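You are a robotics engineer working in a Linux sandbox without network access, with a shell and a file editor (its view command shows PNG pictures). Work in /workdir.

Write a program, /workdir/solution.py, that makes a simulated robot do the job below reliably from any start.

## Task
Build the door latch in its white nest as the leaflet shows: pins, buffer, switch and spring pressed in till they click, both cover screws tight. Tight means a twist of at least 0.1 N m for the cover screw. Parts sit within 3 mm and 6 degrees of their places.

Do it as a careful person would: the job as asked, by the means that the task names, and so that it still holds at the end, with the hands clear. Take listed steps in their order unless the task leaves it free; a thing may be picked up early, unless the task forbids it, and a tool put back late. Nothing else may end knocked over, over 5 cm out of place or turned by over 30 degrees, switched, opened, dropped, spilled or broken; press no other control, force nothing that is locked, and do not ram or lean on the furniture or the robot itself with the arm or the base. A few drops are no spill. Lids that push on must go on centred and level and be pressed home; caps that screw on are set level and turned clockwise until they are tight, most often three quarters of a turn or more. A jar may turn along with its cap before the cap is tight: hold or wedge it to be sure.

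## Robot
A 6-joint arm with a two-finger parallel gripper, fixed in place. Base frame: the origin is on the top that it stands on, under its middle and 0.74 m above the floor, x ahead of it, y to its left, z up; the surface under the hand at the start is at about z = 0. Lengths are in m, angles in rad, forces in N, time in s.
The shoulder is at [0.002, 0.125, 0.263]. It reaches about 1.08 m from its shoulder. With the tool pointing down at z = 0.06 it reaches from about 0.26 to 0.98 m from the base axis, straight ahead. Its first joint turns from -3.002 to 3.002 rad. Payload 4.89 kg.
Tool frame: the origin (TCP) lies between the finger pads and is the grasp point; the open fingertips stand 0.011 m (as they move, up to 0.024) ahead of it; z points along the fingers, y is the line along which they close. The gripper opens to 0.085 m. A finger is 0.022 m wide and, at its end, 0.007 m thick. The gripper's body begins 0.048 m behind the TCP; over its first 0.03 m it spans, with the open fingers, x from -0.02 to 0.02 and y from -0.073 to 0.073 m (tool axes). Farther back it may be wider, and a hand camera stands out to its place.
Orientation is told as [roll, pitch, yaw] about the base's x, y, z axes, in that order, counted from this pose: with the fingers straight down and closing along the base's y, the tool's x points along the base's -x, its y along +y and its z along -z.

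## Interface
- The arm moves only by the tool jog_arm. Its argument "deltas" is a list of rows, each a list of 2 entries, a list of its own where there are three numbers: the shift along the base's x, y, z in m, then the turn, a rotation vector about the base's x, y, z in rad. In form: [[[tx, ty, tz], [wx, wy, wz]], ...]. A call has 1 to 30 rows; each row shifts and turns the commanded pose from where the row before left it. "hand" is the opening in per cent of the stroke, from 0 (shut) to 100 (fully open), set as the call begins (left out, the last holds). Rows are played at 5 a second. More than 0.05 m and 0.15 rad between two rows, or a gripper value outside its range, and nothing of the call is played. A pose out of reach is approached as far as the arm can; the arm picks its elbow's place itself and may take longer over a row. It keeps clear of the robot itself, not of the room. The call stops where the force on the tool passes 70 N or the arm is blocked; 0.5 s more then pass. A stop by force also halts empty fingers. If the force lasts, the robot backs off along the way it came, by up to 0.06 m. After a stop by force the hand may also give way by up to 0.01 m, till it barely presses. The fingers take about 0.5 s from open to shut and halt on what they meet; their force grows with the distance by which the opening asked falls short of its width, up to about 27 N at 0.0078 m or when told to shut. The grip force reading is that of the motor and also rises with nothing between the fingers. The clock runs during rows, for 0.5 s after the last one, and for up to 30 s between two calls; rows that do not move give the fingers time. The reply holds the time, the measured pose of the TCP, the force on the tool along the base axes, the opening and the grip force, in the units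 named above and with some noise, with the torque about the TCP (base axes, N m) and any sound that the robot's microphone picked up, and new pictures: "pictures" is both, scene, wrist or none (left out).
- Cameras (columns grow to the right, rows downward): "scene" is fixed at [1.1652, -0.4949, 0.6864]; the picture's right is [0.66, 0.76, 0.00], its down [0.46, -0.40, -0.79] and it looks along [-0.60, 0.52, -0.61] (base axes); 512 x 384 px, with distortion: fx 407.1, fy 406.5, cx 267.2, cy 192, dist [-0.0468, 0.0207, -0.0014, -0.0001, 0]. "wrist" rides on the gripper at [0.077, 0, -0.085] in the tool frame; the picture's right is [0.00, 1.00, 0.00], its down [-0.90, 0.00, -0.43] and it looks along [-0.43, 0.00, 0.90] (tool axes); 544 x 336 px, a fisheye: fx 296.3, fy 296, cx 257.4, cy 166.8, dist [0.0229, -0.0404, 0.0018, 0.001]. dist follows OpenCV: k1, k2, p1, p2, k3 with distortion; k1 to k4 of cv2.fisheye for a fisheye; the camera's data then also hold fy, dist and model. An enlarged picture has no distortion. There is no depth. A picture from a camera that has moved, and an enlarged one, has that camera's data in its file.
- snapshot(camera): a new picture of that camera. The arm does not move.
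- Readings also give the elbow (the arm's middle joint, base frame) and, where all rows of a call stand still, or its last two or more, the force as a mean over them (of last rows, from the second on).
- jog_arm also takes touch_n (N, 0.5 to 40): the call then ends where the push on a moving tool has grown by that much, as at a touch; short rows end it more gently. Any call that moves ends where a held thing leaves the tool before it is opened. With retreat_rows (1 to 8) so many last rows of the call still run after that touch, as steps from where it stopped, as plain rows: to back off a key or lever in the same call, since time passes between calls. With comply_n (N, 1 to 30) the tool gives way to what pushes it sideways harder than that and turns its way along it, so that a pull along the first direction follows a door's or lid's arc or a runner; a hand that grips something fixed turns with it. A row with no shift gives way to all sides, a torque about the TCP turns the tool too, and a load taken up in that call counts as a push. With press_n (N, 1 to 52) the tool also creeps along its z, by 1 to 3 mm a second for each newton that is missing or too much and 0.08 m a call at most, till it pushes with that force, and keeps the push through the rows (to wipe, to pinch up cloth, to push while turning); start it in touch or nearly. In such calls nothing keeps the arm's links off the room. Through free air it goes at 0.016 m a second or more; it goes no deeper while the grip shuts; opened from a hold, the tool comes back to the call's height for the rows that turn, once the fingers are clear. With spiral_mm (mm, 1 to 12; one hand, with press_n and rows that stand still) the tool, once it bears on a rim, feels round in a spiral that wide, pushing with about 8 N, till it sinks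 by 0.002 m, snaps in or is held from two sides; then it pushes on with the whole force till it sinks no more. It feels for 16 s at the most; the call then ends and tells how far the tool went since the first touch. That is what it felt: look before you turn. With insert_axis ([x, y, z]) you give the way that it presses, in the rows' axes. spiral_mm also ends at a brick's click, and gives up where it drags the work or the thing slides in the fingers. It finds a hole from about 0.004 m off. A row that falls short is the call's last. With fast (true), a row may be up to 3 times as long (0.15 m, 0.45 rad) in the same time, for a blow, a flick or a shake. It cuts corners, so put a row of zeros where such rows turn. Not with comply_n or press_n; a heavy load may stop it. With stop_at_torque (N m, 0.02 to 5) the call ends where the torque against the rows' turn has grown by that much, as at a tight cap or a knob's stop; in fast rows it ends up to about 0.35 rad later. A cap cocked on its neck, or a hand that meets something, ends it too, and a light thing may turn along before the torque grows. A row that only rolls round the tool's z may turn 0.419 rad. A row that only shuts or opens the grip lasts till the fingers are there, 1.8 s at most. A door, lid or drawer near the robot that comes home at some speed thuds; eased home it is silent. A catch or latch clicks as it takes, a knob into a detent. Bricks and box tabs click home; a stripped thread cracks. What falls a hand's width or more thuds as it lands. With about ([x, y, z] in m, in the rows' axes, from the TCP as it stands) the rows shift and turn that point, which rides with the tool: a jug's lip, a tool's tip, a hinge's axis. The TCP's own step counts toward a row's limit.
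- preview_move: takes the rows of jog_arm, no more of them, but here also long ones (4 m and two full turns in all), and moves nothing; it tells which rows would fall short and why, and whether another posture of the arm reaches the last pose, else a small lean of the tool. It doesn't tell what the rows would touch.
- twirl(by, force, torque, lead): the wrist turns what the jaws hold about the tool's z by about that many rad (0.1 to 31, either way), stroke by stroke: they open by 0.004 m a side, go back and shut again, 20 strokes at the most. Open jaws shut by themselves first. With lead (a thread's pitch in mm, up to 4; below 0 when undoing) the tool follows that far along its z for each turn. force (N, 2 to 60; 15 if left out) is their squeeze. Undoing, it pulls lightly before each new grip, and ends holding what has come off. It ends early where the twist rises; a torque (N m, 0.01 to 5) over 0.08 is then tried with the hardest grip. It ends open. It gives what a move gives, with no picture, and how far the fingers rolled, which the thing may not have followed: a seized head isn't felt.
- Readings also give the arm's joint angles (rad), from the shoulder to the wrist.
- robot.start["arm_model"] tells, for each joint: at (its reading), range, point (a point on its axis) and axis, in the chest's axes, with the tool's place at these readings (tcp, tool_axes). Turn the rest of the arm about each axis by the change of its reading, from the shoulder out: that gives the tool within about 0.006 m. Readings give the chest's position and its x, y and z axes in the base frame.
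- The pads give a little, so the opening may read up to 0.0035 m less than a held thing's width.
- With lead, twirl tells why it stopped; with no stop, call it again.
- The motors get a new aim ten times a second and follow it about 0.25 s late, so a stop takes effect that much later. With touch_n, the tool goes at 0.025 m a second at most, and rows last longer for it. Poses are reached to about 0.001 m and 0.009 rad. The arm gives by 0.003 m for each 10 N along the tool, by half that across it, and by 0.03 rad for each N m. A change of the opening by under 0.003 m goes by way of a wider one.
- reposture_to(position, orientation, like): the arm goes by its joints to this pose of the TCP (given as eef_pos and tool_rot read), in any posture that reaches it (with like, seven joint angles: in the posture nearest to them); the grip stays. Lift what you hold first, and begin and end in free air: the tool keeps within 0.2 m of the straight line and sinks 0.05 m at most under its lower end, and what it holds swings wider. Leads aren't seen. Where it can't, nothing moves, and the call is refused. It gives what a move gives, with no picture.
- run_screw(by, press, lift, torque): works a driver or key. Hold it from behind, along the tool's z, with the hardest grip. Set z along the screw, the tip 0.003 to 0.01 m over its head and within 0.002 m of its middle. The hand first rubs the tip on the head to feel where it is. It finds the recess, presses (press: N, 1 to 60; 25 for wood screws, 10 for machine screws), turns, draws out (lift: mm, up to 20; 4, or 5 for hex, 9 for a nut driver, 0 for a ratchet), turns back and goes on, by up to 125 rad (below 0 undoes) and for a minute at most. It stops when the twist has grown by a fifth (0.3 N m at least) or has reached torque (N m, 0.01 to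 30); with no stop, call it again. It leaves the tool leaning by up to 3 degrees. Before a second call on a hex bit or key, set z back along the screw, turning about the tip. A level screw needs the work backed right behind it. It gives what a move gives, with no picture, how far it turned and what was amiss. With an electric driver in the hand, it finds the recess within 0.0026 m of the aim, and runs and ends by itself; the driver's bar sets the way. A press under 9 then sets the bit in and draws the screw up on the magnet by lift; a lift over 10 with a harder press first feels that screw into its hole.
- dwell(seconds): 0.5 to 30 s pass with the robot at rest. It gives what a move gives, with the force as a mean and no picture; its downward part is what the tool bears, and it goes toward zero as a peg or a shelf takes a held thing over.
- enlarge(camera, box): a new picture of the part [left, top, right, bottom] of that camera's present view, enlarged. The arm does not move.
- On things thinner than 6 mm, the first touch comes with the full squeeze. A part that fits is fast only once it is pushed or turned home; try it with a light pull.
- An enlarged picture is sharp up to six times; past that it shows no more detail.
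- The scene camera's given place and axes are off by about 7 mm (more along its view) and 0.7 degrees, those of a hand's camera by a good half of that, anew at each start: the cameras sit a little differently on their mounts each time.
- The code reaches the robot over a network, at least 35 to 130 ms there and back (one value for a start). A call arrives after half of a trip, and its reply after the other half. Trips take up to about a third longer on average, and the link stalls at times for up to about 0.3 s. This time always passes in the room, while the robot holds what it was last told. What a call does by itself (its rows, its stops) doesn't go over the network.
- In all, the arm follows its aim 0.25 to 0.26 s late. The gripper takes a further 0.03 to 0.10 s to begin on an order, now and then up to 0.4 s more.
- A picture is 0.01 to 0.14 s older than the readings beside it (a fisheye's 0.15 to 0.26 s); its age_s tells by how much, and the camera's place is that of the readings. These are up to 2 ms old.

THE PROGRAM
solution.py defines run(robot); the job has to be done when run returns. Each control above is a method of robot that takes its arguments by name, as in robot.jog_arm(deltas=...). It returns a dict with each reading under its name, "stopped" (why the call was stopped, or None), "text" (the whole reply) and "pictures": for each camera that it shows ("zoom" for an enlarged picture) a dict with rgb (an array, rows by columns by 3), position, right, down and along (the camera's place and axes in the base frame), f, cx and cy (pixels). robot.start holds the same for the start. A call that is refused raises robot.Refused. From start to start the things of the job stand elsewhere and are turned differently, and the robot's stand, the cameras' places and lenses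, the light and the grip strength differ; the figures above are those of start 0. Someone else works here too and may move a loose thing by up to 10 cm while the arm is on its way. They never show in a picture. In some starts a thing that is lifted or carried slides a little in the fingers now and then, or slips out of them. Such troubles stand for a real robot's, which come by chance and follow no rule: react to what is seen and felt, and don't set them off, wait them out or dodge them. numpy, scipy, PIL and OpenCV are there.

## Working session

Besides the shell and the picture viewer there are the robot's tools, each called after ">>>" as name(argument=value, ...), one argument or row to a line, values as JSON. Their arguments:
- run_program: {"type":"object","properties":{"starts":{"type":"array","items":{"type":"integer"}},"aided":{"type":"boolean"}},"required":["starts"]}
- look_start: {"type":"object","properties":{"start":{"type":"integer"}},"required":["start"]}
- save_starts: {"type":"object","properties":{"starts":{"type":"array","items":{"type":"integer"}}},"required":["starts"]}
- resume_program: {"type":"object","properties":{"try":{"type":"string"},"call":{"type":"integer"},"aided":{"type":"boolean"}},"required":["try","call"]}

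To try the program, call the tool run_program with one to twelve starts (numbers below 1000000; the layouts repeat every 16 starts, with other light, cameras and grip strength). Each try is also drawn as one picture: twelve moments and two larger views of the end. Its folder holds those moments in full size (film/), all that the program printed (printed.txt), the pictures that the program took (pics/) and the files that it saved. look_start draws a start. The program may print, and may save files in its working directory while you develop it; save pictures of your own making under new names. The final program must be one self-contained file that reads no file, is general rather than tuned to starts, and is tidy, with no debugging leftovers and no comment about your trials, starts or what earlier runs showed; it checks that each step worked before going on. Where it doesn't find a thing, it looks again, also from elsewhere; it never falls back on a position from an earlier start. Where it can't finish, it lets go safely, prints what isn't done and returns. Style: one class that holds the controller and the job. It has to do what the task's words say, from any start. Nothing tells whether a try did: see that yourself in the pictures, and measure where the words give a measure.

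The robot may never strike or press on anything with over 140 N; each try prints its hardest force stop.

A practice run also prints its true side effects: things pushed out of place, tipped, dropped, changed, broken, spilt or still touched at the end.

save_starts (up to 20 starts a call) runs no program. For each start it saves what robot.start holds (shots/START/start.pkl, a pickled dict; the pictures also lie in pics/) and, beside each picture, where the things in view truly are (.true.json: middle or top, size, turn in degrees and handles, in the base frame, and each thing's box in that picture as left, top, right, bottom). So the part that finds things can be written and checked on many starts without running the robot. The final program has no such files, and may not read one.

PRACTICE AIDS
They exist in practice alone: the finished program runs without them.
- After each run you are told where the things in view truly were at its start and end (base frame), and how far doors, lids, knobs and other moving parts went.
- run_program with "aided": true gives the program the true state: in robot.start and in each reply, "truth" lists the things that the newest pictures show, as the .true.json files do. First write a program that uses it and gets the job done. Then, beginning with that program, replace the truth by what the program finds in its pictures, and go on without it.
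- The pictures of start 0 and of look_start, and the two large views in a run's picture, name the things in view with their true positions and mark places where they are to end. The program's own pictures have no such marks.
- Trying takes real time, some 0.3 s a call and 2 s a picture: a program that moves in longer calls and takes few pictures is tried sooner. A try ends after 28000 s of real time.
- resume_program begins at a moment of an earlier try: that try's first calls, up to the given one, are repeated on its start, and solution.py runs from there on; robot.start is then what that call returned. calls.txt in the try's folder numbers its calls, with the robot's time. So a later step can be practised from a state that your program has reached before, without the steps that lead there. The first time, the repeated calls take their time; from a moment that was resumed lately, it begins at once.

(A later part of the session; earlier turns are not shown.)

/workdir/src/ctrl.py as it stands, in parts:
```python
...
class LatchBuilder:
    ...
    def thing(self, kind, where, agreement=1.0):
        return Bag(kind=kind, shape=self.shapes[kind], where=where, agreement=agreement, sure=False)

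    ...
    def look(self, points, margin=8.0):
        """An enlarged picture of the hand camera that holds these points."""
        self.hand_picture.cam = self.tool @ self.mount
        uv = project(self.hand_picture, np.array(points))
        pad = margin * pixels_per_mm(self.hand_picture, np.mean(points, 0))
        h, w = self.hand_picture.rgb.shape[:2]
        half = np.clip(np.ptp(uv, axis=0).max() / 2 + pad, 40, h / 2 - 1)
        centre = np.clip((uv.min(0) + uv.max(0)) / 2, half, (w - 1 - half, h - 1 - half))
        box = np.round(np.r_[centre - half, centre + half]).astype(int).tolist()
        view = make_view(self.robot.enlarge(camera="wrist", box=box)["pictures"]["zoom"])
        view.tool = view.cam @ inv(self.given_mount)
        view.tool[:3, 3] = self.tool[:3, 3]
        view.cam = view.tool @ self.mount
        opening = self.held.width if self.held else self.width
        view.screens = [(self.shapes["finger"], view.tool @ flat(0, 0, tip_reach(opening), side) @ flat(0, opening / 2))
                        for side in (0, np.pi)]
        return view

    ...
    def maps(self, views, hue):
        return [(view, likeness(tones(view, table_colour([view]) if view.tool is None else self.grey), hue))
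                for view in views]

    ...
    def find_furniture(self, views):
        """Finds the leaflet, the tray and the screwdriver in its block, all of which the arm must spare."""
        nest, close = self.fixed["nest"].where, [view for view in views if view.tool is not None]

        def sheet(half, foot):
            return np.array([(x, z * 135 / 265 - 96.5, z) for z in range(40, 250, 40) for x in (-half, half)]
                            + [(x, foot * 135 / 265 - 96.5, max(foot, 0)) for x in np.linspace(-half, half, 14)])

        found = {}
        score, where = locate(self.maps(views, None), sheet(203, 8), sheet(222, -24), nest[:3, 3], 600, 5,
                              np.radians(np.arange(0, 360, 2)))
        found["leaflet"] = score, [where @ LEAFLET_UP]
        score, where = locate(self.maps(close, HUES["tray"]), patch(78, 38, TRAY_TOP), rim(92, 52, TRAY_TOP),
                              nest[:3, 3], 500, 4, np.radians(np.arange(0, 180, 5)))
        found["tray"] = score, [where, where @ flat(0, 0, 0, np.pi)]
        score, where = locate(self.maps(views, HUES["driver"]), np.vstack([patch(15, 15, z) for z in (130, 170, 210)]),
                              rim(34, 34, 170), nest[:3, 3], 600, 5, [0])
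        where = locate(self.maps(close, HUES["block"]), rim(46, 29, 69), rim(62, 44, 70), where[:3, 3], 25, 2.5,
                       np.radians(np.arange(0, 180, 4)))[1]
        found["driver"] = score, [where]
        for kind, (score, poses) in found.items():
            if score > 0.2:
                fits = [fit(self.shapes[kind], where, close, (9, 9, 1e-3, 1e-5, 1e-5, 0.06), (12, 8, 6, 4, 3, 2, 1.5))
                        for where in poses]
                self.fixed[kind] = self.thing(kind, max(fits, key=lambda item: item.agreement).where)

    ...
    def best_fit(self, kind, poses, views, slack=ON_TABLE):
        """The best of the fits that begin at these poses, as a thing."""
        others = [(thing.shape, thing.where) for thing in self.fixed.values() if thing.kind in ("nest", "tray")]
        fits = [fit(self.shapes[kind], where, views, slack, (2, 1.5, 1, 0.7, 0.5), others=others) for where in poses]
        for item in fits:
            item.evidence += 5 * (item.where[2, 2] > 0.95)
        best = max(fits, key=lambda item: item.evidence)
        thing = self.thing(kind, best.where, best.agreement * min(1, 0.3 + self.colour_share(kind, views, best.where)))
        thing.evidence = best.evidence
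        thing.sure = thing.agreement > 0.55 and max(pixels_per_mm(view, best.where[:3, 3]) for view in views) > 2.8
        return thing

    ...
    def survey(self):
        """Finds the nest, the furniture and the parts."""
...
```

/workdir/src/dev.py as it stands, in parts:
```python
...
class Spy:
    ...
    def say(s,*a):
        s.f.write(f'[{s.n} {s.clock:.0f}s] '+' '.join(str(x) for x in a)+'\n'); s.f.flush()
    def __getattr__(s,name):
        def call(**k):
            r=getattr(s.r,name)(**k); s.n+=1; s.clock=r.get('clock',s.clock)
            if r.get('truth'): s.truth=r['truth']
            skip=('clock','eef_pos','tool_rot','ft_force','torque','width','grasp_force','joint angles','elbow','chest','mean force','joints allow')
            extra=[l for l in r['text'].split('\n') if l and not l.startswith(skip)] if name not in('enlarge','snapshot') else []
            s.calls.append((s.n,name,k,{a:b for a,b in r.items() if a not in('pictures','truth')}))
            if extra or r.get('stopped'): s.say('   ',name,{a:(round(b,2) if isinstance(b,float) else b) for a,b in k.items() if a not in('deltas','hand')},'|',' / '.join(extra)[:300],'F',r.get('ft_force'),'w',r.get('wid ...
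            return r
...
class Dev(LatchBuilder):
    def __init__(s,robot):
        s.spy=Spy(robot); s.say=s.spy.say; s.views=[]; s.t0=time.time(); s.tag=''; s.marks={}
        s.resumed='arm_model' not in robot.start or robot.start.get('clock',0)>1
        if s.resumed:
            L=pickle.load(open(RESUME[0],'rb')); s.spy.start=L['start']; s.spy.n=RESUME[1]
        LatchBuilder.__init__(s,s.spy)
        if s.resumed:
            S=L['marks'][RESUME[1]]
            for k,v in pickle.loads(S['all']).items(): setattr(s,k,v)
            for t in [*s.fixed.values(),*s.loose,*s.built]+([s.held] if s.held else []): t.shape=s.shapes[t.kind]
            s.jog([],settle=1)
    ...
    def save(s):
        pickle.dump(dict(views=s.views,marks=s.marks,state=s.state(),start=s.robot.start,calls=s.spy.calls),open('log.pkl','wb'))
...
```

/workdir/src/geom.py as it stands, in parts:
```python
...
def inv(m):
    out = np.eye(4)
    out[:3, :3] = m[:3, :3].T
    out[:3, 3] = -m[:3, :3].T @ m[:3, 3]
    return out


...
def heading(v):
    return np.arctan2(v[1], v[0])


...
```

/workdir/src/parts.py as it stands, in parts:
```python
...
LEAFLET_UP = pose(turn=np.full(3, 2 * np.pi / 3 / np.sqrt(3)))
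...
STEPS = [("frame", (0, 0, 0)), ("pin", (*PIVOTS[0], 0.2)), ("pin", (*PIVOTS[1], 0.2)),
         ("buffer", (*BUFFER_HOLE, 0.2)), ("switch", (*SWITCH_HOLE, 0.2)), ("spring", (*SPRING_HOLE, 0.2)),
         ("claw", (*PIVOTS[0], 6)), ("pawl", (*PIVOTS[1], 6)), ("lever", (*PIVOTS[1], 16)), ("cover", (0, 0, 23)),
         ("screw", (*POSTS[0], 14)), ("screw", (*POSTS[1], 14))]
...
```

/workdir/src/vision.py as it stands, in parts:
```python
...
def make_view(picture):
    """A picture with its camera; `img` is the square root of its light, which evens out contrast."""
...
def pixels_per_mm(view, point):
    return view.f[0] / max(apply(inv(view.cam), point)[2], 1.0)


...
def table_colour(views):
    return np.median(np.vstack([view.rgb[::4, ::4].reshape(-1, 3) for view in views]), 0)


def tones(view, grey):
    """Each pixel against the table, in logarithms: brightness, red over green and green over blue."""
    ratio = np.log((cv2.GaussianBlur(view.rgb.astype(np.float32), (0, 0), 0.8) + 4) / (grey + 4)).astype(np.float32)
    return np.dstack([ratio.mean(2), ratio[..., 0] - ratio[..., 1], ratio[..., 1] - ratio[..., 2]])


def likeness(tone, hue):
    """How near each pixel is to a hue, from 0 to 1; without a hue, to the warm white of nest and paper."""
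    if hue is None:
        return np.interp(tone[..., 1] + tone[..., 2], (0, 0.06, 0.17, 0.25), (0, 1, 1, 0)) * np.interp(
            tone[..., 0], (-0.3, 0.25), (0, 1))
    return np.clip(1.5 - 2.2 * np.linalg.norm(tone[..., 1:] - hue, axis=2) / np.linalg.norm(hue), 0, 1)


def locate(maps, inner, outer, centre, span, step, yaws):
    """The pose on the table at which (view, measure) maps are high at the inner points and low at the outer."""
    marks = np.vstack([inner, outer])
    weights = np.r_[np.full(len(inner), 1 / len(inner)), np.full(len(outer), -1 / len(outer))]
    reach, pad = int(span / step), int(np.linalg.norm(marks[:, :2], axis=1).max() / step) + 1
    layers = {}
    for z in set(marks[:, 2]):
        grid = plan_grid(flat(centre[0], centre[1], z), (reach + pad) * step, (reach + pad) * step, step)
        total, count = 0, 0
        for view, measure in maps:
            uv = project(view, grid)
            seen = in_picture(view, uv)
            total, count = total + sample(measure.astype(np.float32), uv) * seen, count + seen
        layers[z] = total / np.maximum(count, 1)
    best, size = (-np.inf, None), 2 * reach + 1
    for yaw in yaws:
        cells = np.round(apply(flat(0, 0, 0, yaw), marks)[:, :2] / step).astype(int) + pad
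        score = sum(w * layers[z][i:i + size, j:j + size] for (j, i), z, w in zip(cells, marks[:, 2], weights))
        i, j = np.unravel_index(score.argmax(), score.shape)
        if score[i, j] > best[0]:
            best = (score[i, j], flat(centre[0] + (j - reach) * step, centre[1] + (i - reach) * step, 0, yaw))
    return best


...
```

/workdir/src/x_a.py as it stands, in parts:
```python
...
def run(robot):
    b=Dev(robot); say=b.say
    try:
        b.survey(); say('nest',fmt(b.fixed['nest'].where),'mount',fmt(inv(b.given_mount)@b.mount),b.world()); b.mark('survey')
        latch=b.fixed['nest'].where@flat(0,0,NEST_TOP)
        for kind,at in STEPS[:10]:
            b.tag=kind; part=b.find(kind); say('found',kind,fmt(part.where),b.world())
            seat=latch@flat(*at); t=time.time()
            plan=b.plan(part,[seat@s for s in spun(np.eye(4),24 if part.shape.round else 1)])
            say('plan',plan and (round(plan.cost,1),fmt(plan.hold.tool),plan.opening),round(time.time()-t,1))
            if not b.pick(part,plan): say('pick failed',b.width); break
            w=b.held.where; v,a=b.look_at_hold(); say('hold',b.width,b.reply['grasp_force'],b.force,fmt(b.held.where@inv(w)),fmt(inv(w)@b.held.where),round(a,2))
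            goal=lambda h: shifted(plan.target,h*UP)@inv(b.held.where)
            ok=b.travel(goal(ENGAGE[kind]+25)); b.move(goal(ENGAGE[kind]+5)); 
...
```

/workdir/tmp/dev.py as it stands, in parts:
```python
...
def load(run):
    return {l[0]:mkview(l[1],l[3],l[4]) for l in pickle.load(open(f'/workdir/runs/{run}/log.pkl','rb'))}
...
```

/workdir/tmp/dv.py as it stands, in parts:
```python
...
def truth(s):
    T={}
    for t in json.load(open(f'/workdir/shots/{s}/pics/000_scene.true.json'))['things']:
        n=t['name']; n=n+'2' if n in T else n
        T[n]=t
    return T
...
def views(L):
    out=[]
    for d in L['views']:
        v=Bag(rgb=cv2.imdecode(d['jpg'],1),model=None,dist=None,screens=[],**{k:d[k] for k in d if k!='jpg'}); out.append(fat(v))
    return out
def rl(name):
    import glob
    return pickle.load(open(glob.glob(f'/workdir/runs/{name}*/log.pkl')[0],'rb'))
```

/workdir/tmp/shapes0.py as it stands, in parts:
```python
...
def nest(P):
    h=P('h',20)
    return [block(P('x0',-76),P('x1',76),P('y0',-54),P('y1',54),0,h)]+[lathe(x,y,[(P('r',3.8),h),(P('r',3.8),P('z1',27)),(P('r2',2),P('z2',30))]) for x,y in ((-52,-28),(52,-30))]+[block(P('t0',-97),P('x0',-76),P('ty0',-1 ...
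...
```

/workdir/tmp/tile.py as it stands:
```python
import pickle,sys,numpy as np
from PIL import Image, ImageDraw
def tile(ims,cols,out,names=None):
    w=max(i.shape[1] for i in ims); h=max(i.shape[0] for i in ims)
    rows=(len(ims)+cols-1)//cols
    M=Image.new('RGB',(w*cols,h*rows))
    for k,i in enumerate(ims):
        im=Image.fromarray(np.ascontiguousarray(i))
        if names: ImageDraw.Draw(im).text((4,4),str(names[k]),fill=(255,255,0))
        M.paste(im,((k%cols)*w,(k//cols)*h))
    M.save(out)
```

View /workdir/tmp/a.png

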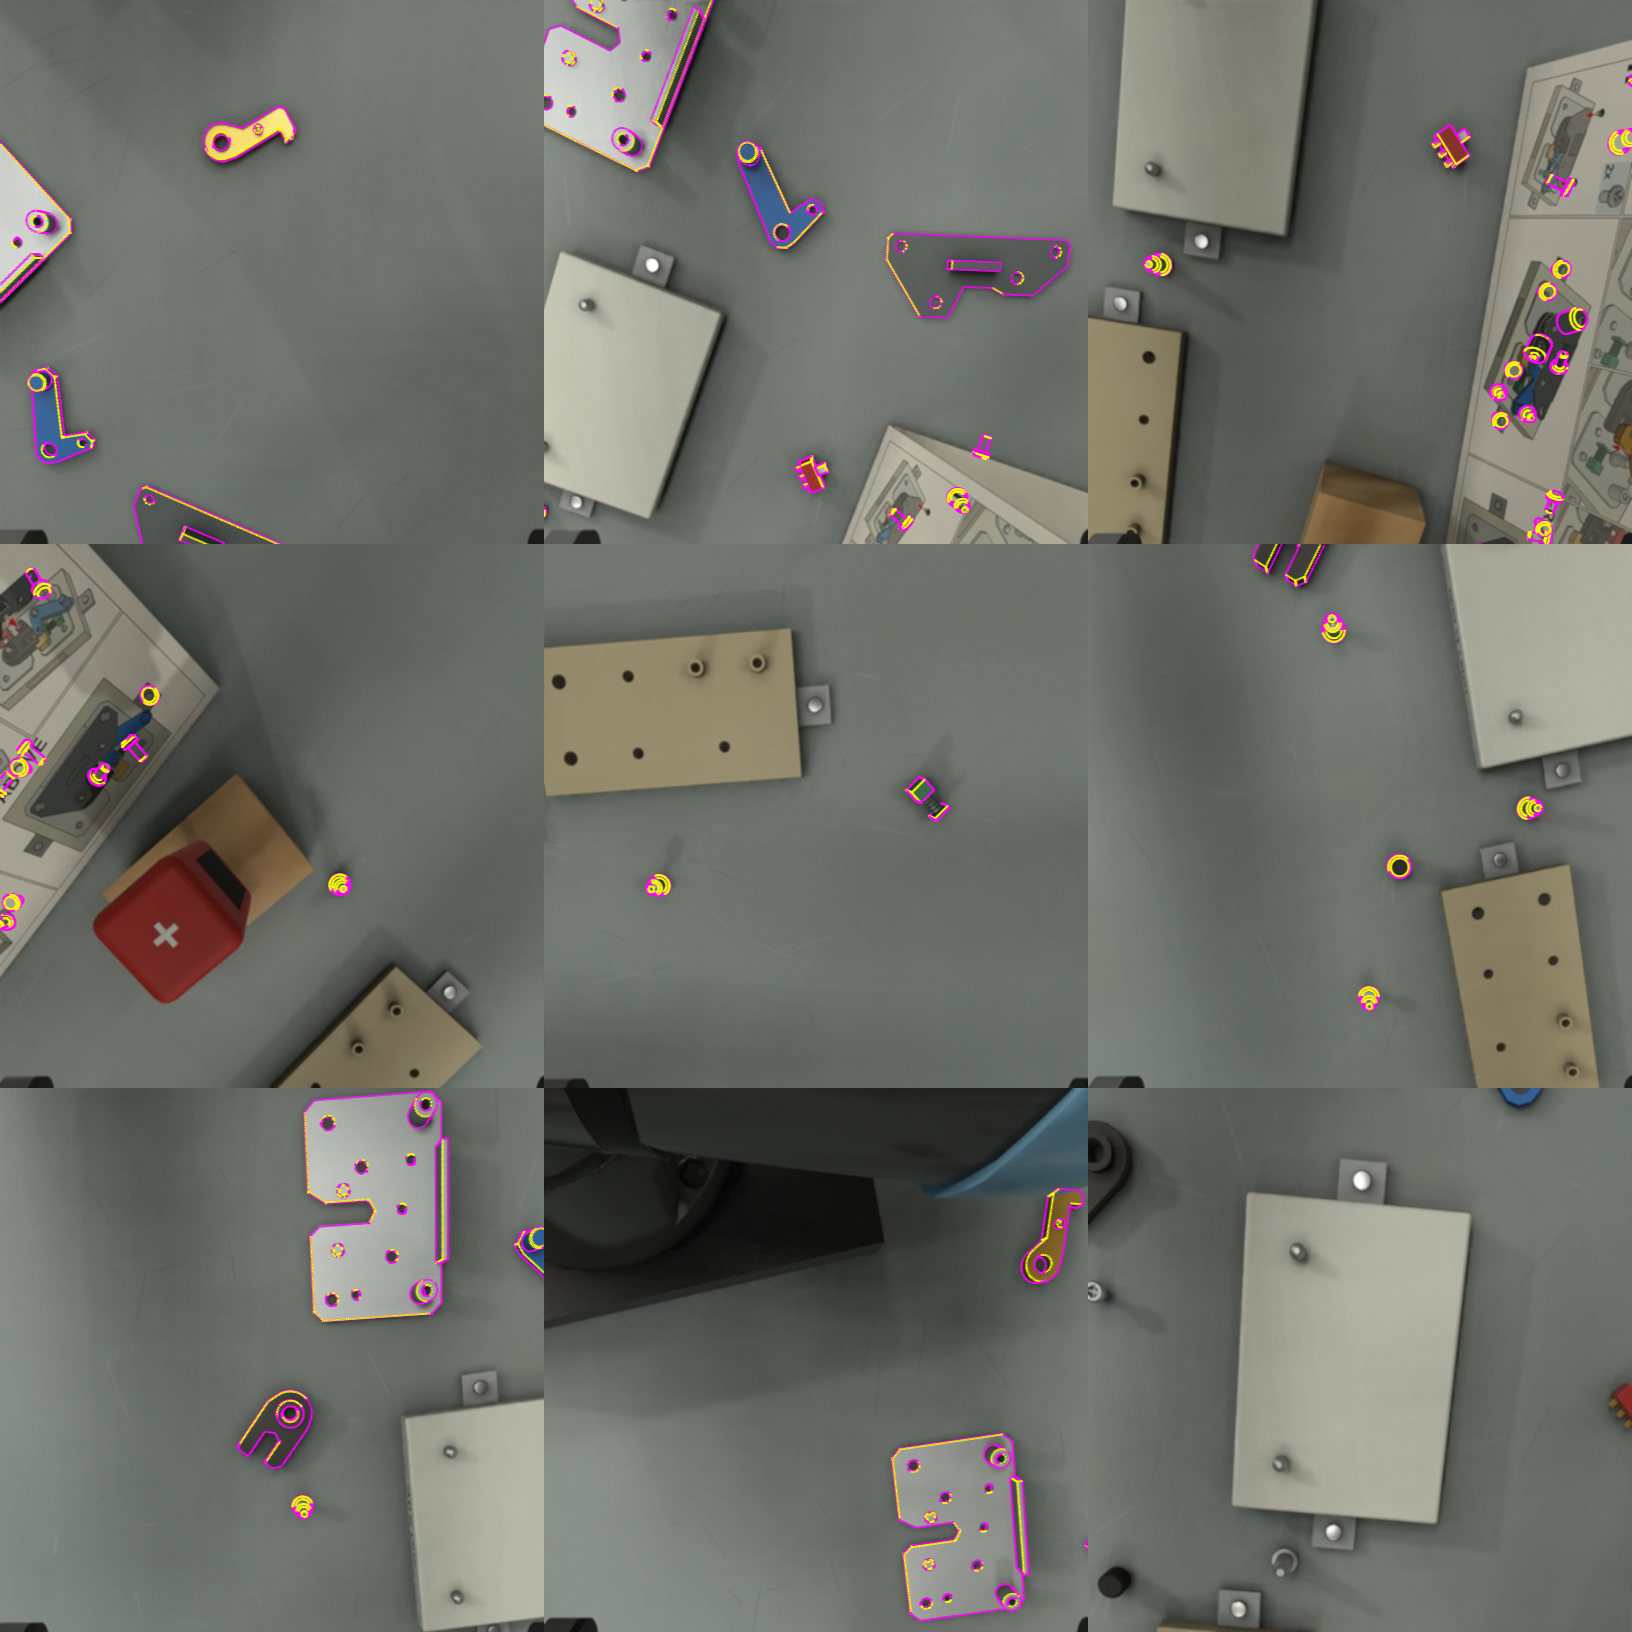

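```bash
cd /workdir/tmp && cat > v1.py <<'EOF'
from dv import *
for s in (0,3,4,6):
    L=rl(f'009_start{s}'); S=L['marks'][27]
    print(s,{k:(w[:3,3].round(0).tolist(), round(np.degrees(heading((w@inv(LEAFLET_UP) if k=='leaflet' else w)[:3,0])))) for k,w in S['fixed'].items() if k!='stand'}, S['grey'])
    T=truth(s); print('   ',[(k,T[k].get('middle'),T[k].get('turn_deg',T[k].get('turn'))) for k in T if 'leaf' in k or 'driver' in k])
L=rl('009_start6'); S=L['marks'][27]; V=views(L)[:9]
sc=make_view(L['start']['pictures']['scene'])
ims=[np.uint8(255*likeness(tones(v,S['grey']),None))[...,None].repeat(3,2) for v in V[2:5]]+[np.uint8(255*likeness(tones(sc,table_colour([sc])),None))[...,None].repeat(3,2),sc.rgb]
tile(ims,3,'a.png')
t=tones(V[3],S['grey']); print(t[300:400:20,440:540:20].round(2).reshape(-1,3)[:12].tolist())
EOF
python3 v1.py; python3 -c "
import json;print(json.load(open('/workdir/shots/6/pics/000_scene.true.json'))['things'][-1])"
```

```text
0 {'nest': ([600.0, 120.0, 0.0], 0), 'leaflet': ([640.0, 446.0, -0.0], -5), 'tray': ([836.0, 71.0, -0.0], 0), 'driver': ([925.0, 269.0, -0.0], 164)} [113. 116. 108.]
    [('leaflet', None, None)]
3 {'nest': ([500.0, 270.0, 0.0], 0), 'leaflet': ([560.0, 604.0, -0.0], 0), 'tray': ([735.0, 220.0, -0.0], 0), 'driver': ([722.0, 414.0, -0.0], 162)} [ 99. 103. 104.]
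    [('leaflet', None, None)]
{'name': 'cover screw', 'centre': [0.764, 0.062, 0.008], 'size': [0.011, 0.011, 0.016], 'yaw': -22.0, 'tilt': 0, 'foot_top_z': [0.0, 0.016], 'box': [307, 280, 313, 288]}Traceback (most recent call last):
  File "/workdir/tmp/v1.py", line 3, in <module>
    L=rl(f'009_start{s}'); S=L['marks'][27]
                             ~~~~~~~~~~^^^^
KeyError: 27
```

View /workdir/tmp/a.png

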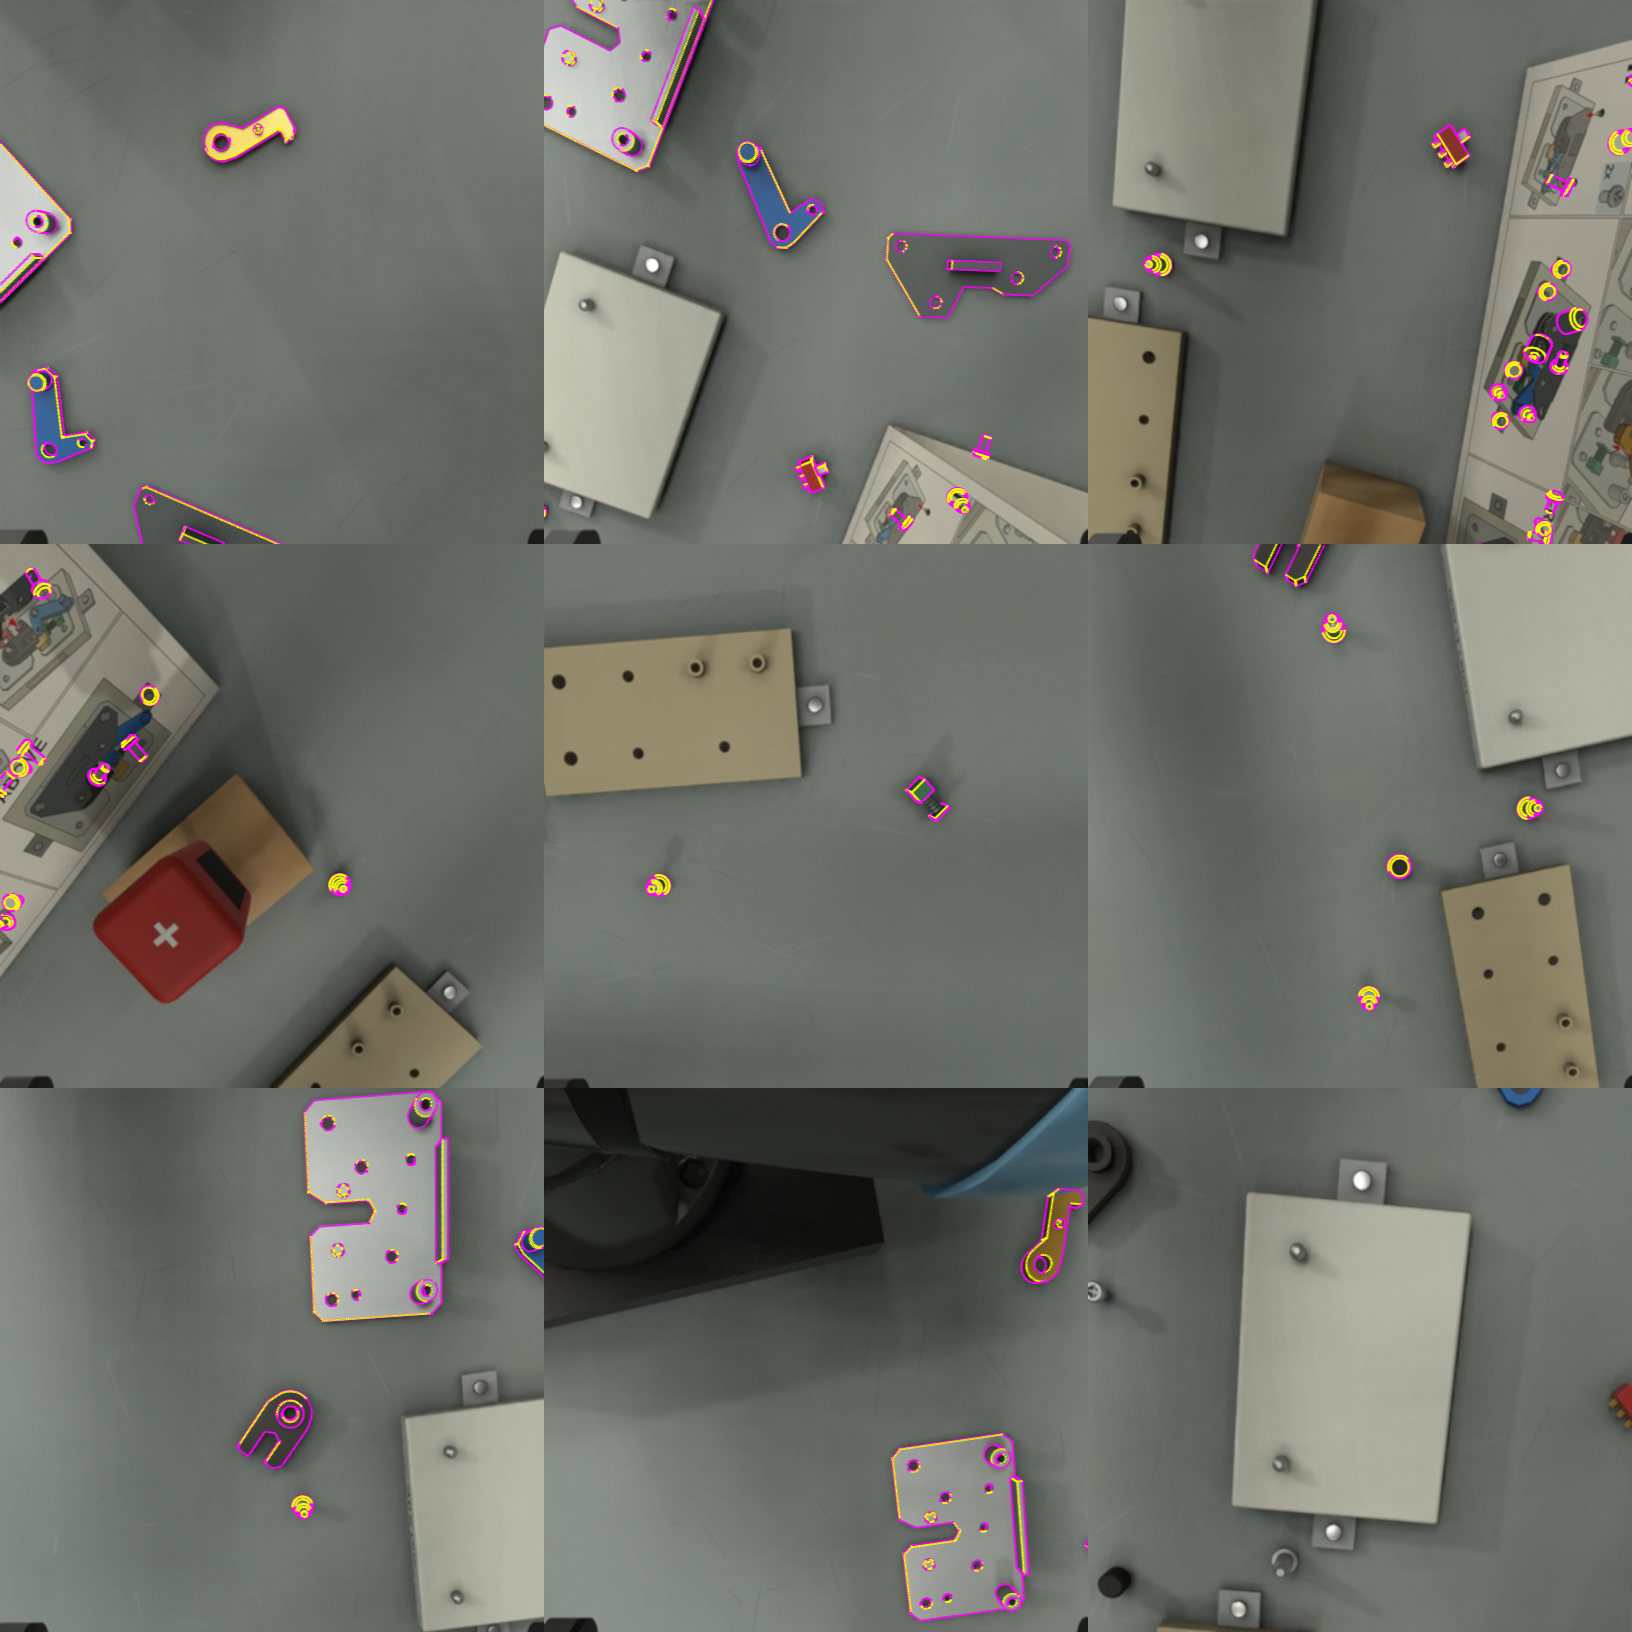

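```bash
cd /workdir/tmp && sed -i "s/L\['marks'\]\[27\]/list(L['marks'].values())[0]/; s/T\[k\].get('middle'),T\[k\].get('turn_deg',T\[k\].get('turn'))/T[k]['centre'],T[k]['yaw']/" v1.py && python3 v1.py && python3 -c "
from PIL import Image
im=Image.open('a.png'); im.resize((im.width*2//3,im.height*2//3)).save('b.png')"
```

```text
0 {'nest': ([600.0, 120.0, 0.0], 0), 'leaflet': ([640.0, 446.0, -0.0], -5), 'tray': ([836.0, 71.0, -0.0], 0), 'driver': ([925.0, 269.0, -0.0], 164)} [113. 116. 108.]
    [('leaflet', [0.64, 0.445, 0.133], -5.0)]
3 {'nest': ([500.0, 270.0, 0.0], 0), 'leaflet': ([560.0, 604.0, -0.0], 0), 'tray': ([735.0, 220.0, -0.0], 0), 'driver': ([722.0, 414.0, -0.0], 162)} [ 99. 103. 104.]
    [('leaflet', [0.56, 0.601, 0.133], 0.0)]
4 {'nest': ([600.0, 70.0, 0.0], 0), 'leaflet': ([673.0, 377.0, 0.0], -15), 'tray': ([835.0, 20.0, -0.0], 0), 'driver': ([957.0, 144.0, -0.0], 19)} [102. 109. 111.]
    [('leaflet', [0.673, 0.376, 0.133], -14.0), ('electric cross screwdriver', [0.957, 0.144, 0.159], 19.0)]
6 {'nest': ([550.0, 220.0, 0.0], 0), 'leaflet': ([455.0, 755.0, 0.0], -64), 'tray': ([785.0, 170.0, -0.0], 0), 'driver': ([834.0, 350.0, 0.0], 172)} [106. 111. 105.]
    []
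[[0.15000000596046448, 0.05000000074505806, 0.09000000357627869], [0.029999999329447746, 0.029999999329447746, 0.029999999329447746], [0.009999999776482582, 0.05999999865889549, 0.07000000029802322], [0.3199999928474426, 0.05999999865889549, 0.03999999910593033], [0.23000000417232513, 0.05999999865889549, 0.07000000029802322], [-0.0, 0.03999999910593033, 0.029999999329447746], [-0.5699999928474426, 0.05999999865889549, 0.029999999329447746], [-0.6399999856948853, 0.019999999552965164, -0.019999999552965164], [0.2199999988079071, 0.07000000029802322, 0.029999999329447746], [0.18000000715255737, 0.05000000074505806, 0.03999999910593033], [0.07000000029802322, 0.05000000074505806, 0.07999999821186066], [-1.0399999618530273, 0.029999999329447746, -0.0]]
```

View /workdir/tmp/b.png

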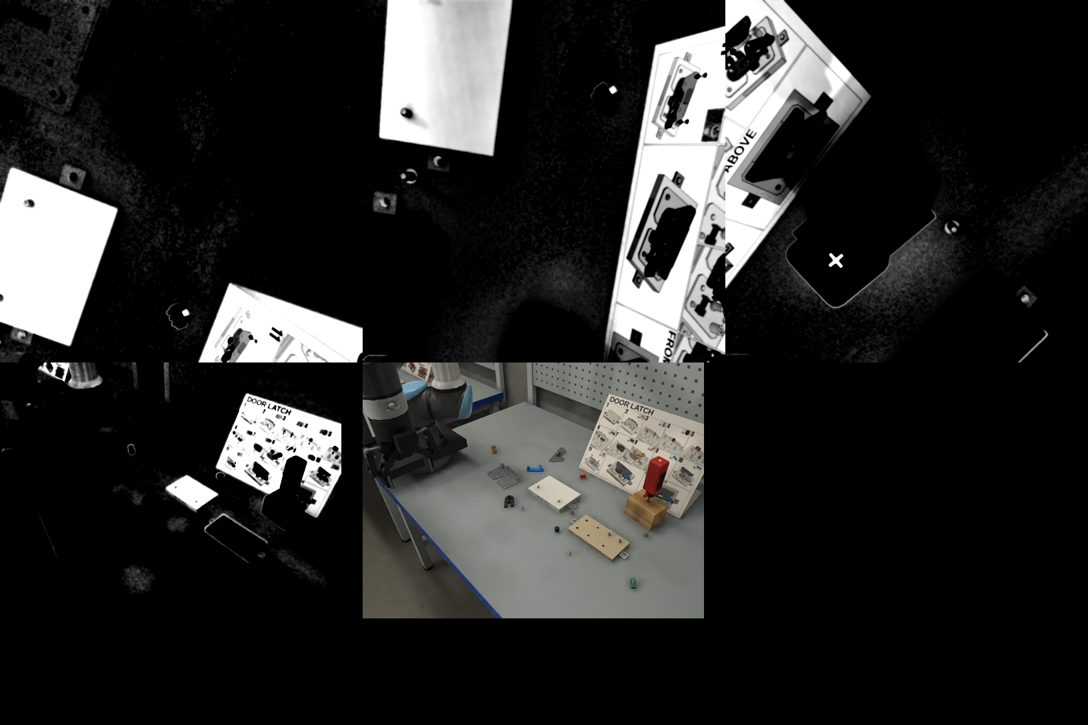

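```bash
cd /workdir && python3 - <<'EOF'
import re
p='src/ctrl.py'; s=open(p).read()
s=s.replace("thing.sure = thing.agreement > 0.55 and max(pixels_per_mm(view, best.where[:3, 3]) for view in views) > 2.8",
"thing.sure = thing.agreement > 0.55 and any(np.linalg.norm((view.cam - best.where)[:3, 3]) < 300 for view in views)")
s=s.replace("""        score, where = locate(self.maps(views, None), sheet(203, 8), sheet(222, -24), nest[:3, 3], 600, 5,
                              np.radians(np.arange(0, 360, 2)))""","""        paper = [(view, cv2.morphologyEx(white, cv2.MORPH_CLOSE, np.ones((int(view.f[0] / 15),) * 2, np.uint8)))
                 for view, white in self.maps(views, None)]
        score, where = locate(paper, sheet(203, 8), sheet(222, -24), nest[:3, 3], 600, 5, np.radians(np.arange(0, 360, 2)))""")
open(p,'w').write(s)
p='src/vision.py'; s=open(p).read()
s=s.replace("layers[z] = total / np.maximum(count, 1)","layers[z] = total / (count + 0.7)")
open(p,'w').write(s)
EOF
cat tmp/off.py | head -50; python3 build.py src/geom.py src/vision.py src/parts.py src/ctrl.py src/dev.py src/x_a.py
```

```text
import sys,time; sys.path.insert(0,'/workdir/tmp')
from dv import *
from ctrl import *
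NM={'frame':'latch frame','cover':'latch cover','claw':'latch claw','pawl':'latch pawl','lever':'release lever','pin':'pivot pin','screw':'cover screw','buffer':'rubber buffer','switch':'micro switch','spring':'pawl spring'}
def report(b,T):
    line=''; used=set()
    for t in b.loose:
        m=apply(t.where,t.shape.middle); d={n:np.linalg.norm(np.array(x['centre'])*1000-m) for n,x in T.items() if n.startswith(NM[t.kind]) and 'centre' in x}
        n=min(d,key=d.get) if d else None; ok=n and d[n]<6
        if ok: used.add(n)
        line+=f" {t.kind}{'' if ok else '??'}:{t.agreement:.2f}/{t.evidence:.0f}"+(f"(t{np.degrees(angle_between(t.where[:3,2],UP)):.0f})" if t.where[2,2]<0.99 else '')+('' if ok else str(apply(inv(b.fixed['nest'].where),m).round(0)))
    return line+' MISSING '+str([n for n in T if n not in used and n.rstrip('2') in NM.values()])
if __name__=='__main__':
  for s in map(int,sys.argv[1:]):
    L,N,M,V=survey(s); b=LatchBuilder(Bag(start=L['start'])); b.mount=M; t=time.time()
    for v in V: v.screens=[(b.shapes["finger"], v.tool @ flat(0, 0, tip_reach(85), side) @ flat(0, 42.5)) for side in (0, np.pi)]
    b.fixed['nest']=b.thing('nest',N); b.grey=table_colour(V); b.find_furniture(V+[make_view(L['start']['pictures']['scene'])]); t1=time.time()-t
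    b.update(V,FACES)
    print(s,report(b,truth(s)),round(t1),round(time.time()-t),flush=True)
    pickle.dump(dict(fixed={k:t.where for k,t in b.fixed.items()},loose=[(t.kind,t.where) for t in b.loose]),open(f'tmp/world{s}.pkl','wb'))
```

>>> run_program(
  starts=[0,3],
  aided=true,
)

```text
start 0: the program ran to its end; ended at 93 s after 31 calls; force stops 0; side effects: none; picture: runs/010_start0/film.png
truly, at the start (base frame, m): latch frame middle [0.476, -0.043, 0.012], turned -146.0 degrees; latch claw middle [0.374, 0.119, 0.008], turned -114.0 degrees; latch pawl middle [0.218, 0.142, 0.008], turned -61.0 degrees; release lever middle [0.397, 0.245, 0.01], turned -101.0 degrees; latch cover middle [0.527, 0.253, 0.009], turned 18.0 degrees; pivot pin middle [0.934, 0.172, 0.015], turned 6.0 degrees; pivot pin middle [0.642, 0.023, 0.015], turned -117.0 degrees; rubber buffer middle [0.77, 0.246, 0.009], turned 79.0 degrees; micro switch middle [0.629, -0.04, 0.008], turned -151.0 degrees; pawl spring middle [0.958, -0.068, 0.007], turned -164.0 degrees; cover screw middle [0.918, 0.016, 0.008], turned 108.0 degrees; leaflet middle [0.64, 0.445, 0.133], turned -5.0 degrees
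truly, at the end (base frame, m): latch frame middle [0.476, -0.043, 0.012], turned -146.0 degrees; latch claw middle [0.374, 0.119, 0.008], turned -114.0 degrees; latch pawl middle [0.218, 0.142, 0.008], turned -61.0 degrees; release lever middle [0.397, 0.245, 0.01], turned -101.0 degrees; latch cover middle [0.527, 0.253, 0.009], turned 18.0 degrees; pivot pin middle [0.934, 0.172, 0.015], turned 6.0 degrees; pivot pin middle [0.642, 0.023, 0.015], turned -117.0 degrees; rubber buffer middle [0.77, 0.246, 0.009], turned 79.0 degrees; micro switch middle [0.629, -0.04, 0.008], turned -151.0 degrees; pawl spring middle [0.958, -0.068, 0.007], turned -164.0 degrees; cover screw middle [0.918, 0.016, 0.008], turned 108.0 degrees
truly, parts that move: way bar (green end pushed in: it drives in; red: o slides from -5 (shut) to 5 (open) mm: 5 at the start, 5 to 5 on the way, 5 at the end; electric cross screwdriver shaft turns from 0 (shut) to 360 (open) degrees: -0 at the start, -0 to -0 on the way, -0 at the end

start 3: the program ran to its end; ended at 92 s after 31 calls; force stops 0; side effects: none; picture: runs/010_start3/film.png
truly, at the start (base frame, m): latch frame middle [0.364, 0.047, 0.012], turned -175.0 degrees; latch claw middle [0.413, 0.166, 0.008], turned -23.0 degrees; latch pawl middle [0.15, 0.338, 0.008], turned -10.0 degrees; release lever middle [0.238, 0.303, 0.01], turned 52.0 degrees; latch cover middle [0.359, 0.342, 0.009], turned 27.0 degrees; pivot pin middle [0.552, 0.155, 0.015], turned 24.0 degrees; pivot pin middle [0.486, 0.451, 0.015], turned 134.0 degrees; rubber buffer middle [0.583, 0.399, 0.009], turned 121.0 degrees; micro switch middle [0.515, 0.376, 0.008], turned -60.0 degrees; pawl spring middle [0.741,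 0.145, 0.007], turned -165.0 degrees; cover screw middle [0.788, 0.121, 0.008], turned 6.0 degrees; leaflet middle [0.56, 0.601, 0.133], turned 0.0 degrees
truly, at the end (base frame, m): latch frame middle [0.364, 0.047, 0.012], turned -175.0 degrees; latch claw middle [0.413, 0.166, 0.008], turned -23.0 degrees; latch pawl middle [0.15, 0.338, 0.008], turned -10.0 degrees; release lever middle [0.238, 0.303, 0.01], turned 52.0 degrees; latch cover middle [0.359, 0.342, 0.009], turned 27.0 degrees; pivot pin middle [0.552, 0.155, 0.015], turned 24.0 degrees; pivot pin middle [0.486, 0.451, 0.015], turned 134.0 degrees; rubber buffer middle [0.583, 0.399, 0.009], turned 121.0 degrees; micro switch middle [0.515, 0.376, 0.008], turned -60.0 degrees; pawl spring middle [0.741, 0.145, 0.007], turned -165.0 degrees; cover screw middle [0.788, 0.121, 0.008], turned 6.0 degrees
truly, parts that move: way bar (green end pushed in: it drives in; red: o slides from -5 (shut) to 5 (open) mm: 5 at the start, 5 to 5 on the way, 5 at the end
```

```bash
cd /workdir && for s in 0 3; do echo == $s; cat runs/010_start$s/trace.txt | cut -c1-300; done; tail -3 runs/010_start0/calls.txt
```

```text
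== 0
[27 52s] nest 599.98 120.10 0.07 /-0.0 -0.0 -0.0; mount -3.36 -0.66 -5.14 /-0.1 0.5 -0.2; frame:0.91 cover:0.78 claw:0.78 pawl:0.79 lever:0.82 switch:0.72 pin:0.61 screw:0.56 buffer:0.91 pin:0.59 spring:0.70(t14) screw:0.51
[27 52s] MARK survey real 113 cpu 61
[29 86s] found frame 476.02 -42.38 -0.01 /-0.0 -0.0 -145.8; frame:0.88! cover:0.78 claw:0.78 pawl:0.79 lever:0.82 switch:0.72 pin:0.61 screw:0.56 buffer:0.91 pin:0.59 spring:0.70(t14) screw:0.51
[29 86s] plan (np.float64(0.3), '0.00 40.30 32.07 /0.0 180.0 0.0;', 12.4) 0.3
[31 93s] Traceback (most recent call last):
  File "solution.py", line 1356, in run
    if not b.pick(part,plan): say('pick failed',b.width); break
           ~~~~~~^^^^^^^^^^^
  File "solution.py", line 1254, in pick
    seen = self.best_fit(part.kind, [part.where], [self.look(apply(part.where, part.shape.hull))], (1, 1, *ON_TABLE[2:]))
  File "solution.py", line 1070, in best_fit
    thing = self.thing(kind, best.where, best.agreement * min(1, 0.3 + self.colour_share(kind, views, best.where)))
                                                                       ~~~~~~~~~~~~~~~~~^^^^^^^^^^^^^^^^^^^^^^^^^
  File "solution.py", line 1053, in colour_share
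    tone = view.tone[silhouette(view, self.shapes[kind], where, 0)][None]
           ^^^^^^^^^
AttributeError: 'types.SimpleNamespace' object has no attribute 'tone'

== 3
[27 50s] nest 500.23 270.25 0.13 /-0.0 0.0 -0.0; mount 6.26 0.49 -2.41 /-0.5 0.3 -0.0; frame:0.83 cover:0.73 claw:0.79 pawl:0.98 lever:0.87 screw:0.35(t131) switch:0.74 pin:0.71 screw:0.60 pin:0.57 spring:0.80(t14) buffer:0.90 pin:0.52 screw:0.42(t131)
[27 50s] MARK survey real 104 cpu 54
[29 85s] found frame 363.62 47.68 -0.00 /-0.0 -0.0 -174.9; frame:0.93! cover:0.73 claw:0.79 pawl:0.98 lever:0.87 screw:0.35(t131) switch:0.74 pin:0.71 screw:0.60 pin:0.57 spring:0.80(t14) buffer:0.90 pin:0.52 screw:0.42(t131)
[29 85s] plan (np.float64(1.8), '0.00 40.30 32.07 /0.0 180.0 0.0;', 12.4) 0.4
[31 92s] Traceback (most recent call last):
  File "solution.py", line 1356, in run
    if not b.pick(part,plan): say('pick failed',b.width); break
           ~~~~~~^^^^^^^^^^^
  File "solution.py", line 1254, in pick
    seen = self.best_fit(part.kind, [part.where], [self.look(apply(part.where, part.shape.hull))], (1, 1, *ON_TABLE[2:]))
  File "solution.py", line 1070, in best_fit
    thing = self.thing(kind, best.where, best.agreement * min(1, 0.3 + self.colour_share(kind, views, best.where)))
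                                                                       ~~~~~~~~~~~~~~~~~^^^^^^^^^^^^^^^^^^^^^^^^^
  File "solution.py", line 1053, in colour_share
    tone = view.tone[silhouette(view, self.shapes[kind], where, 0)][None]
           ^^^^^^^^^
AttributeError: 'types.SimpleNamespace' object has no attribute 'tone'

29 86.3 s enlarge
30 93.2 s jog_arm
31 93.2 s enlarge
```

```bash
cd /workdir && python3 - <<'EOF'
p='src/ctrl.py'; s=open(p).read()
s=s.replace("""        view.cam = view.tool @ self.mount
        opening =""","""        view.cam = view.tool @ self.mount
        view.tone = None if self.grey is None else tones(view, self.grey)
        opening =""")
open(p,'w').write(s)
p='src/dev.py'; s=open(p).read()
s=s.replace("s.resumed='arm_model' not in robot.start or robot.start.get('clock',0)>1","s.resumed=robot.start.get('clock',9)>1")
open(p,'w').write(s)
p='src/x_a.py'; s=open(p).read()
s=s.replace("        b.survey(); say(","        if not b.resumed: b.survey(); say(").replace("in STEPS[:10]:","in STEPS[len(b.built):10]:")
open(p,'w').write(s)
EOF
cat > mk.sh <<'EOF'
#!/bin/bash
# mk.sh experiment [run mark]
echo "RESUME=('/workdir/runs/$2/log.pkl',${3:-0})" > tmp/resume.py
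python3 build.py src/geom.py src/vision.py src/parts.py src/ctrl.py src/dev.py tmp/resume.py src/$1.py && python3 -m pyflakes solution.py 2>/dev/null | head; python3 -m py_compile solution.py
EOF
chmod +x mk.sh; ./mk.sh x_a 010_start0 27
```

```text
(no output)
```

>>> resume_program(
  try="010_start0",
  call=27,
  aided=true,
)

```text
start 0: the program ran to its end; ended at 431 s after 259 calls; force stops 0; side effects: none; picture: runs/011_start0/film.png
truly, at the start (base frame, m): latch frame middle [0.476, -0.043, 0.012], turned -146.0 degrees; latch claw middle [0.374, 0.119, 0.008], turned -114.0 degrees; latch pawl middle [0.218, 0.142, 0.008], turned -61.0 degrees; release lever middle [0.397, 0.245, 0.01], turned -101.0 degrees; latch cover middle [0.527, 0.253, 0.009], turned 18.0 degrees; pivot pin middle [0.934, 0.172, 0.015], turned 6.0 degrees; pivot pin middle [0.642, 0.023, 0.015], turned -117.0 degrees; rubber buffer middle [0.77, 0.246, 0.009], turned 79.0 degrees; micro switch middle [0.629, -0.04, 0.008], turned -151.0 degrees; pawl spring middle [0.958, -0.068, 0.007], turned -164.0 degrees; cover screw middle [0.918, 0.016, 0.008], turned 108.0 degrees; leaflet middle [0.64, 0.445, 0.133], turned -5.0 degrees
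truly, at the end (base frame, m): latch frame middle [0.6, 0.12, 0.032], turned 0.0 degrees; latch claw middle [0.587, 0.111, 0.034], turned 0.0 degrees; latch pawl middle [0.218, 0.142, 0.008], turned -61.0 degrees; release lever middle [0.397, 0.245, 0.01], turned -101.0 degrees; latch cover middle [0.527, 0.253, 0.009], turned 18.0 degrees; pivot pin middle [0.628, 0.13, 0.035], turned -99.0 degrees; rubber buffer middle [0.6, 0.137, 0.029], turned 126.0 degrees; micro switch middle [0.572, 0.139, 0.03], turned 0.0 degrees; pawl spring middle [0.642, 0.105, 0.029], turned 2.0 degrees; cover screw middle [0.918, 0.016, 0.008], turned 108.0 degrees
truly, parts that move: way bar (green end pushed in: it drives in; red: o slides from -5 (shut) to 5 (open) mm: 5 at the start, 5 to 5 on the way, 5 at the end; electric cross screwdriver shaft turns from 0 (shut) to 360 (open) degrees: -0 at the start, -0 to -0 on the way, -0 at the end
```

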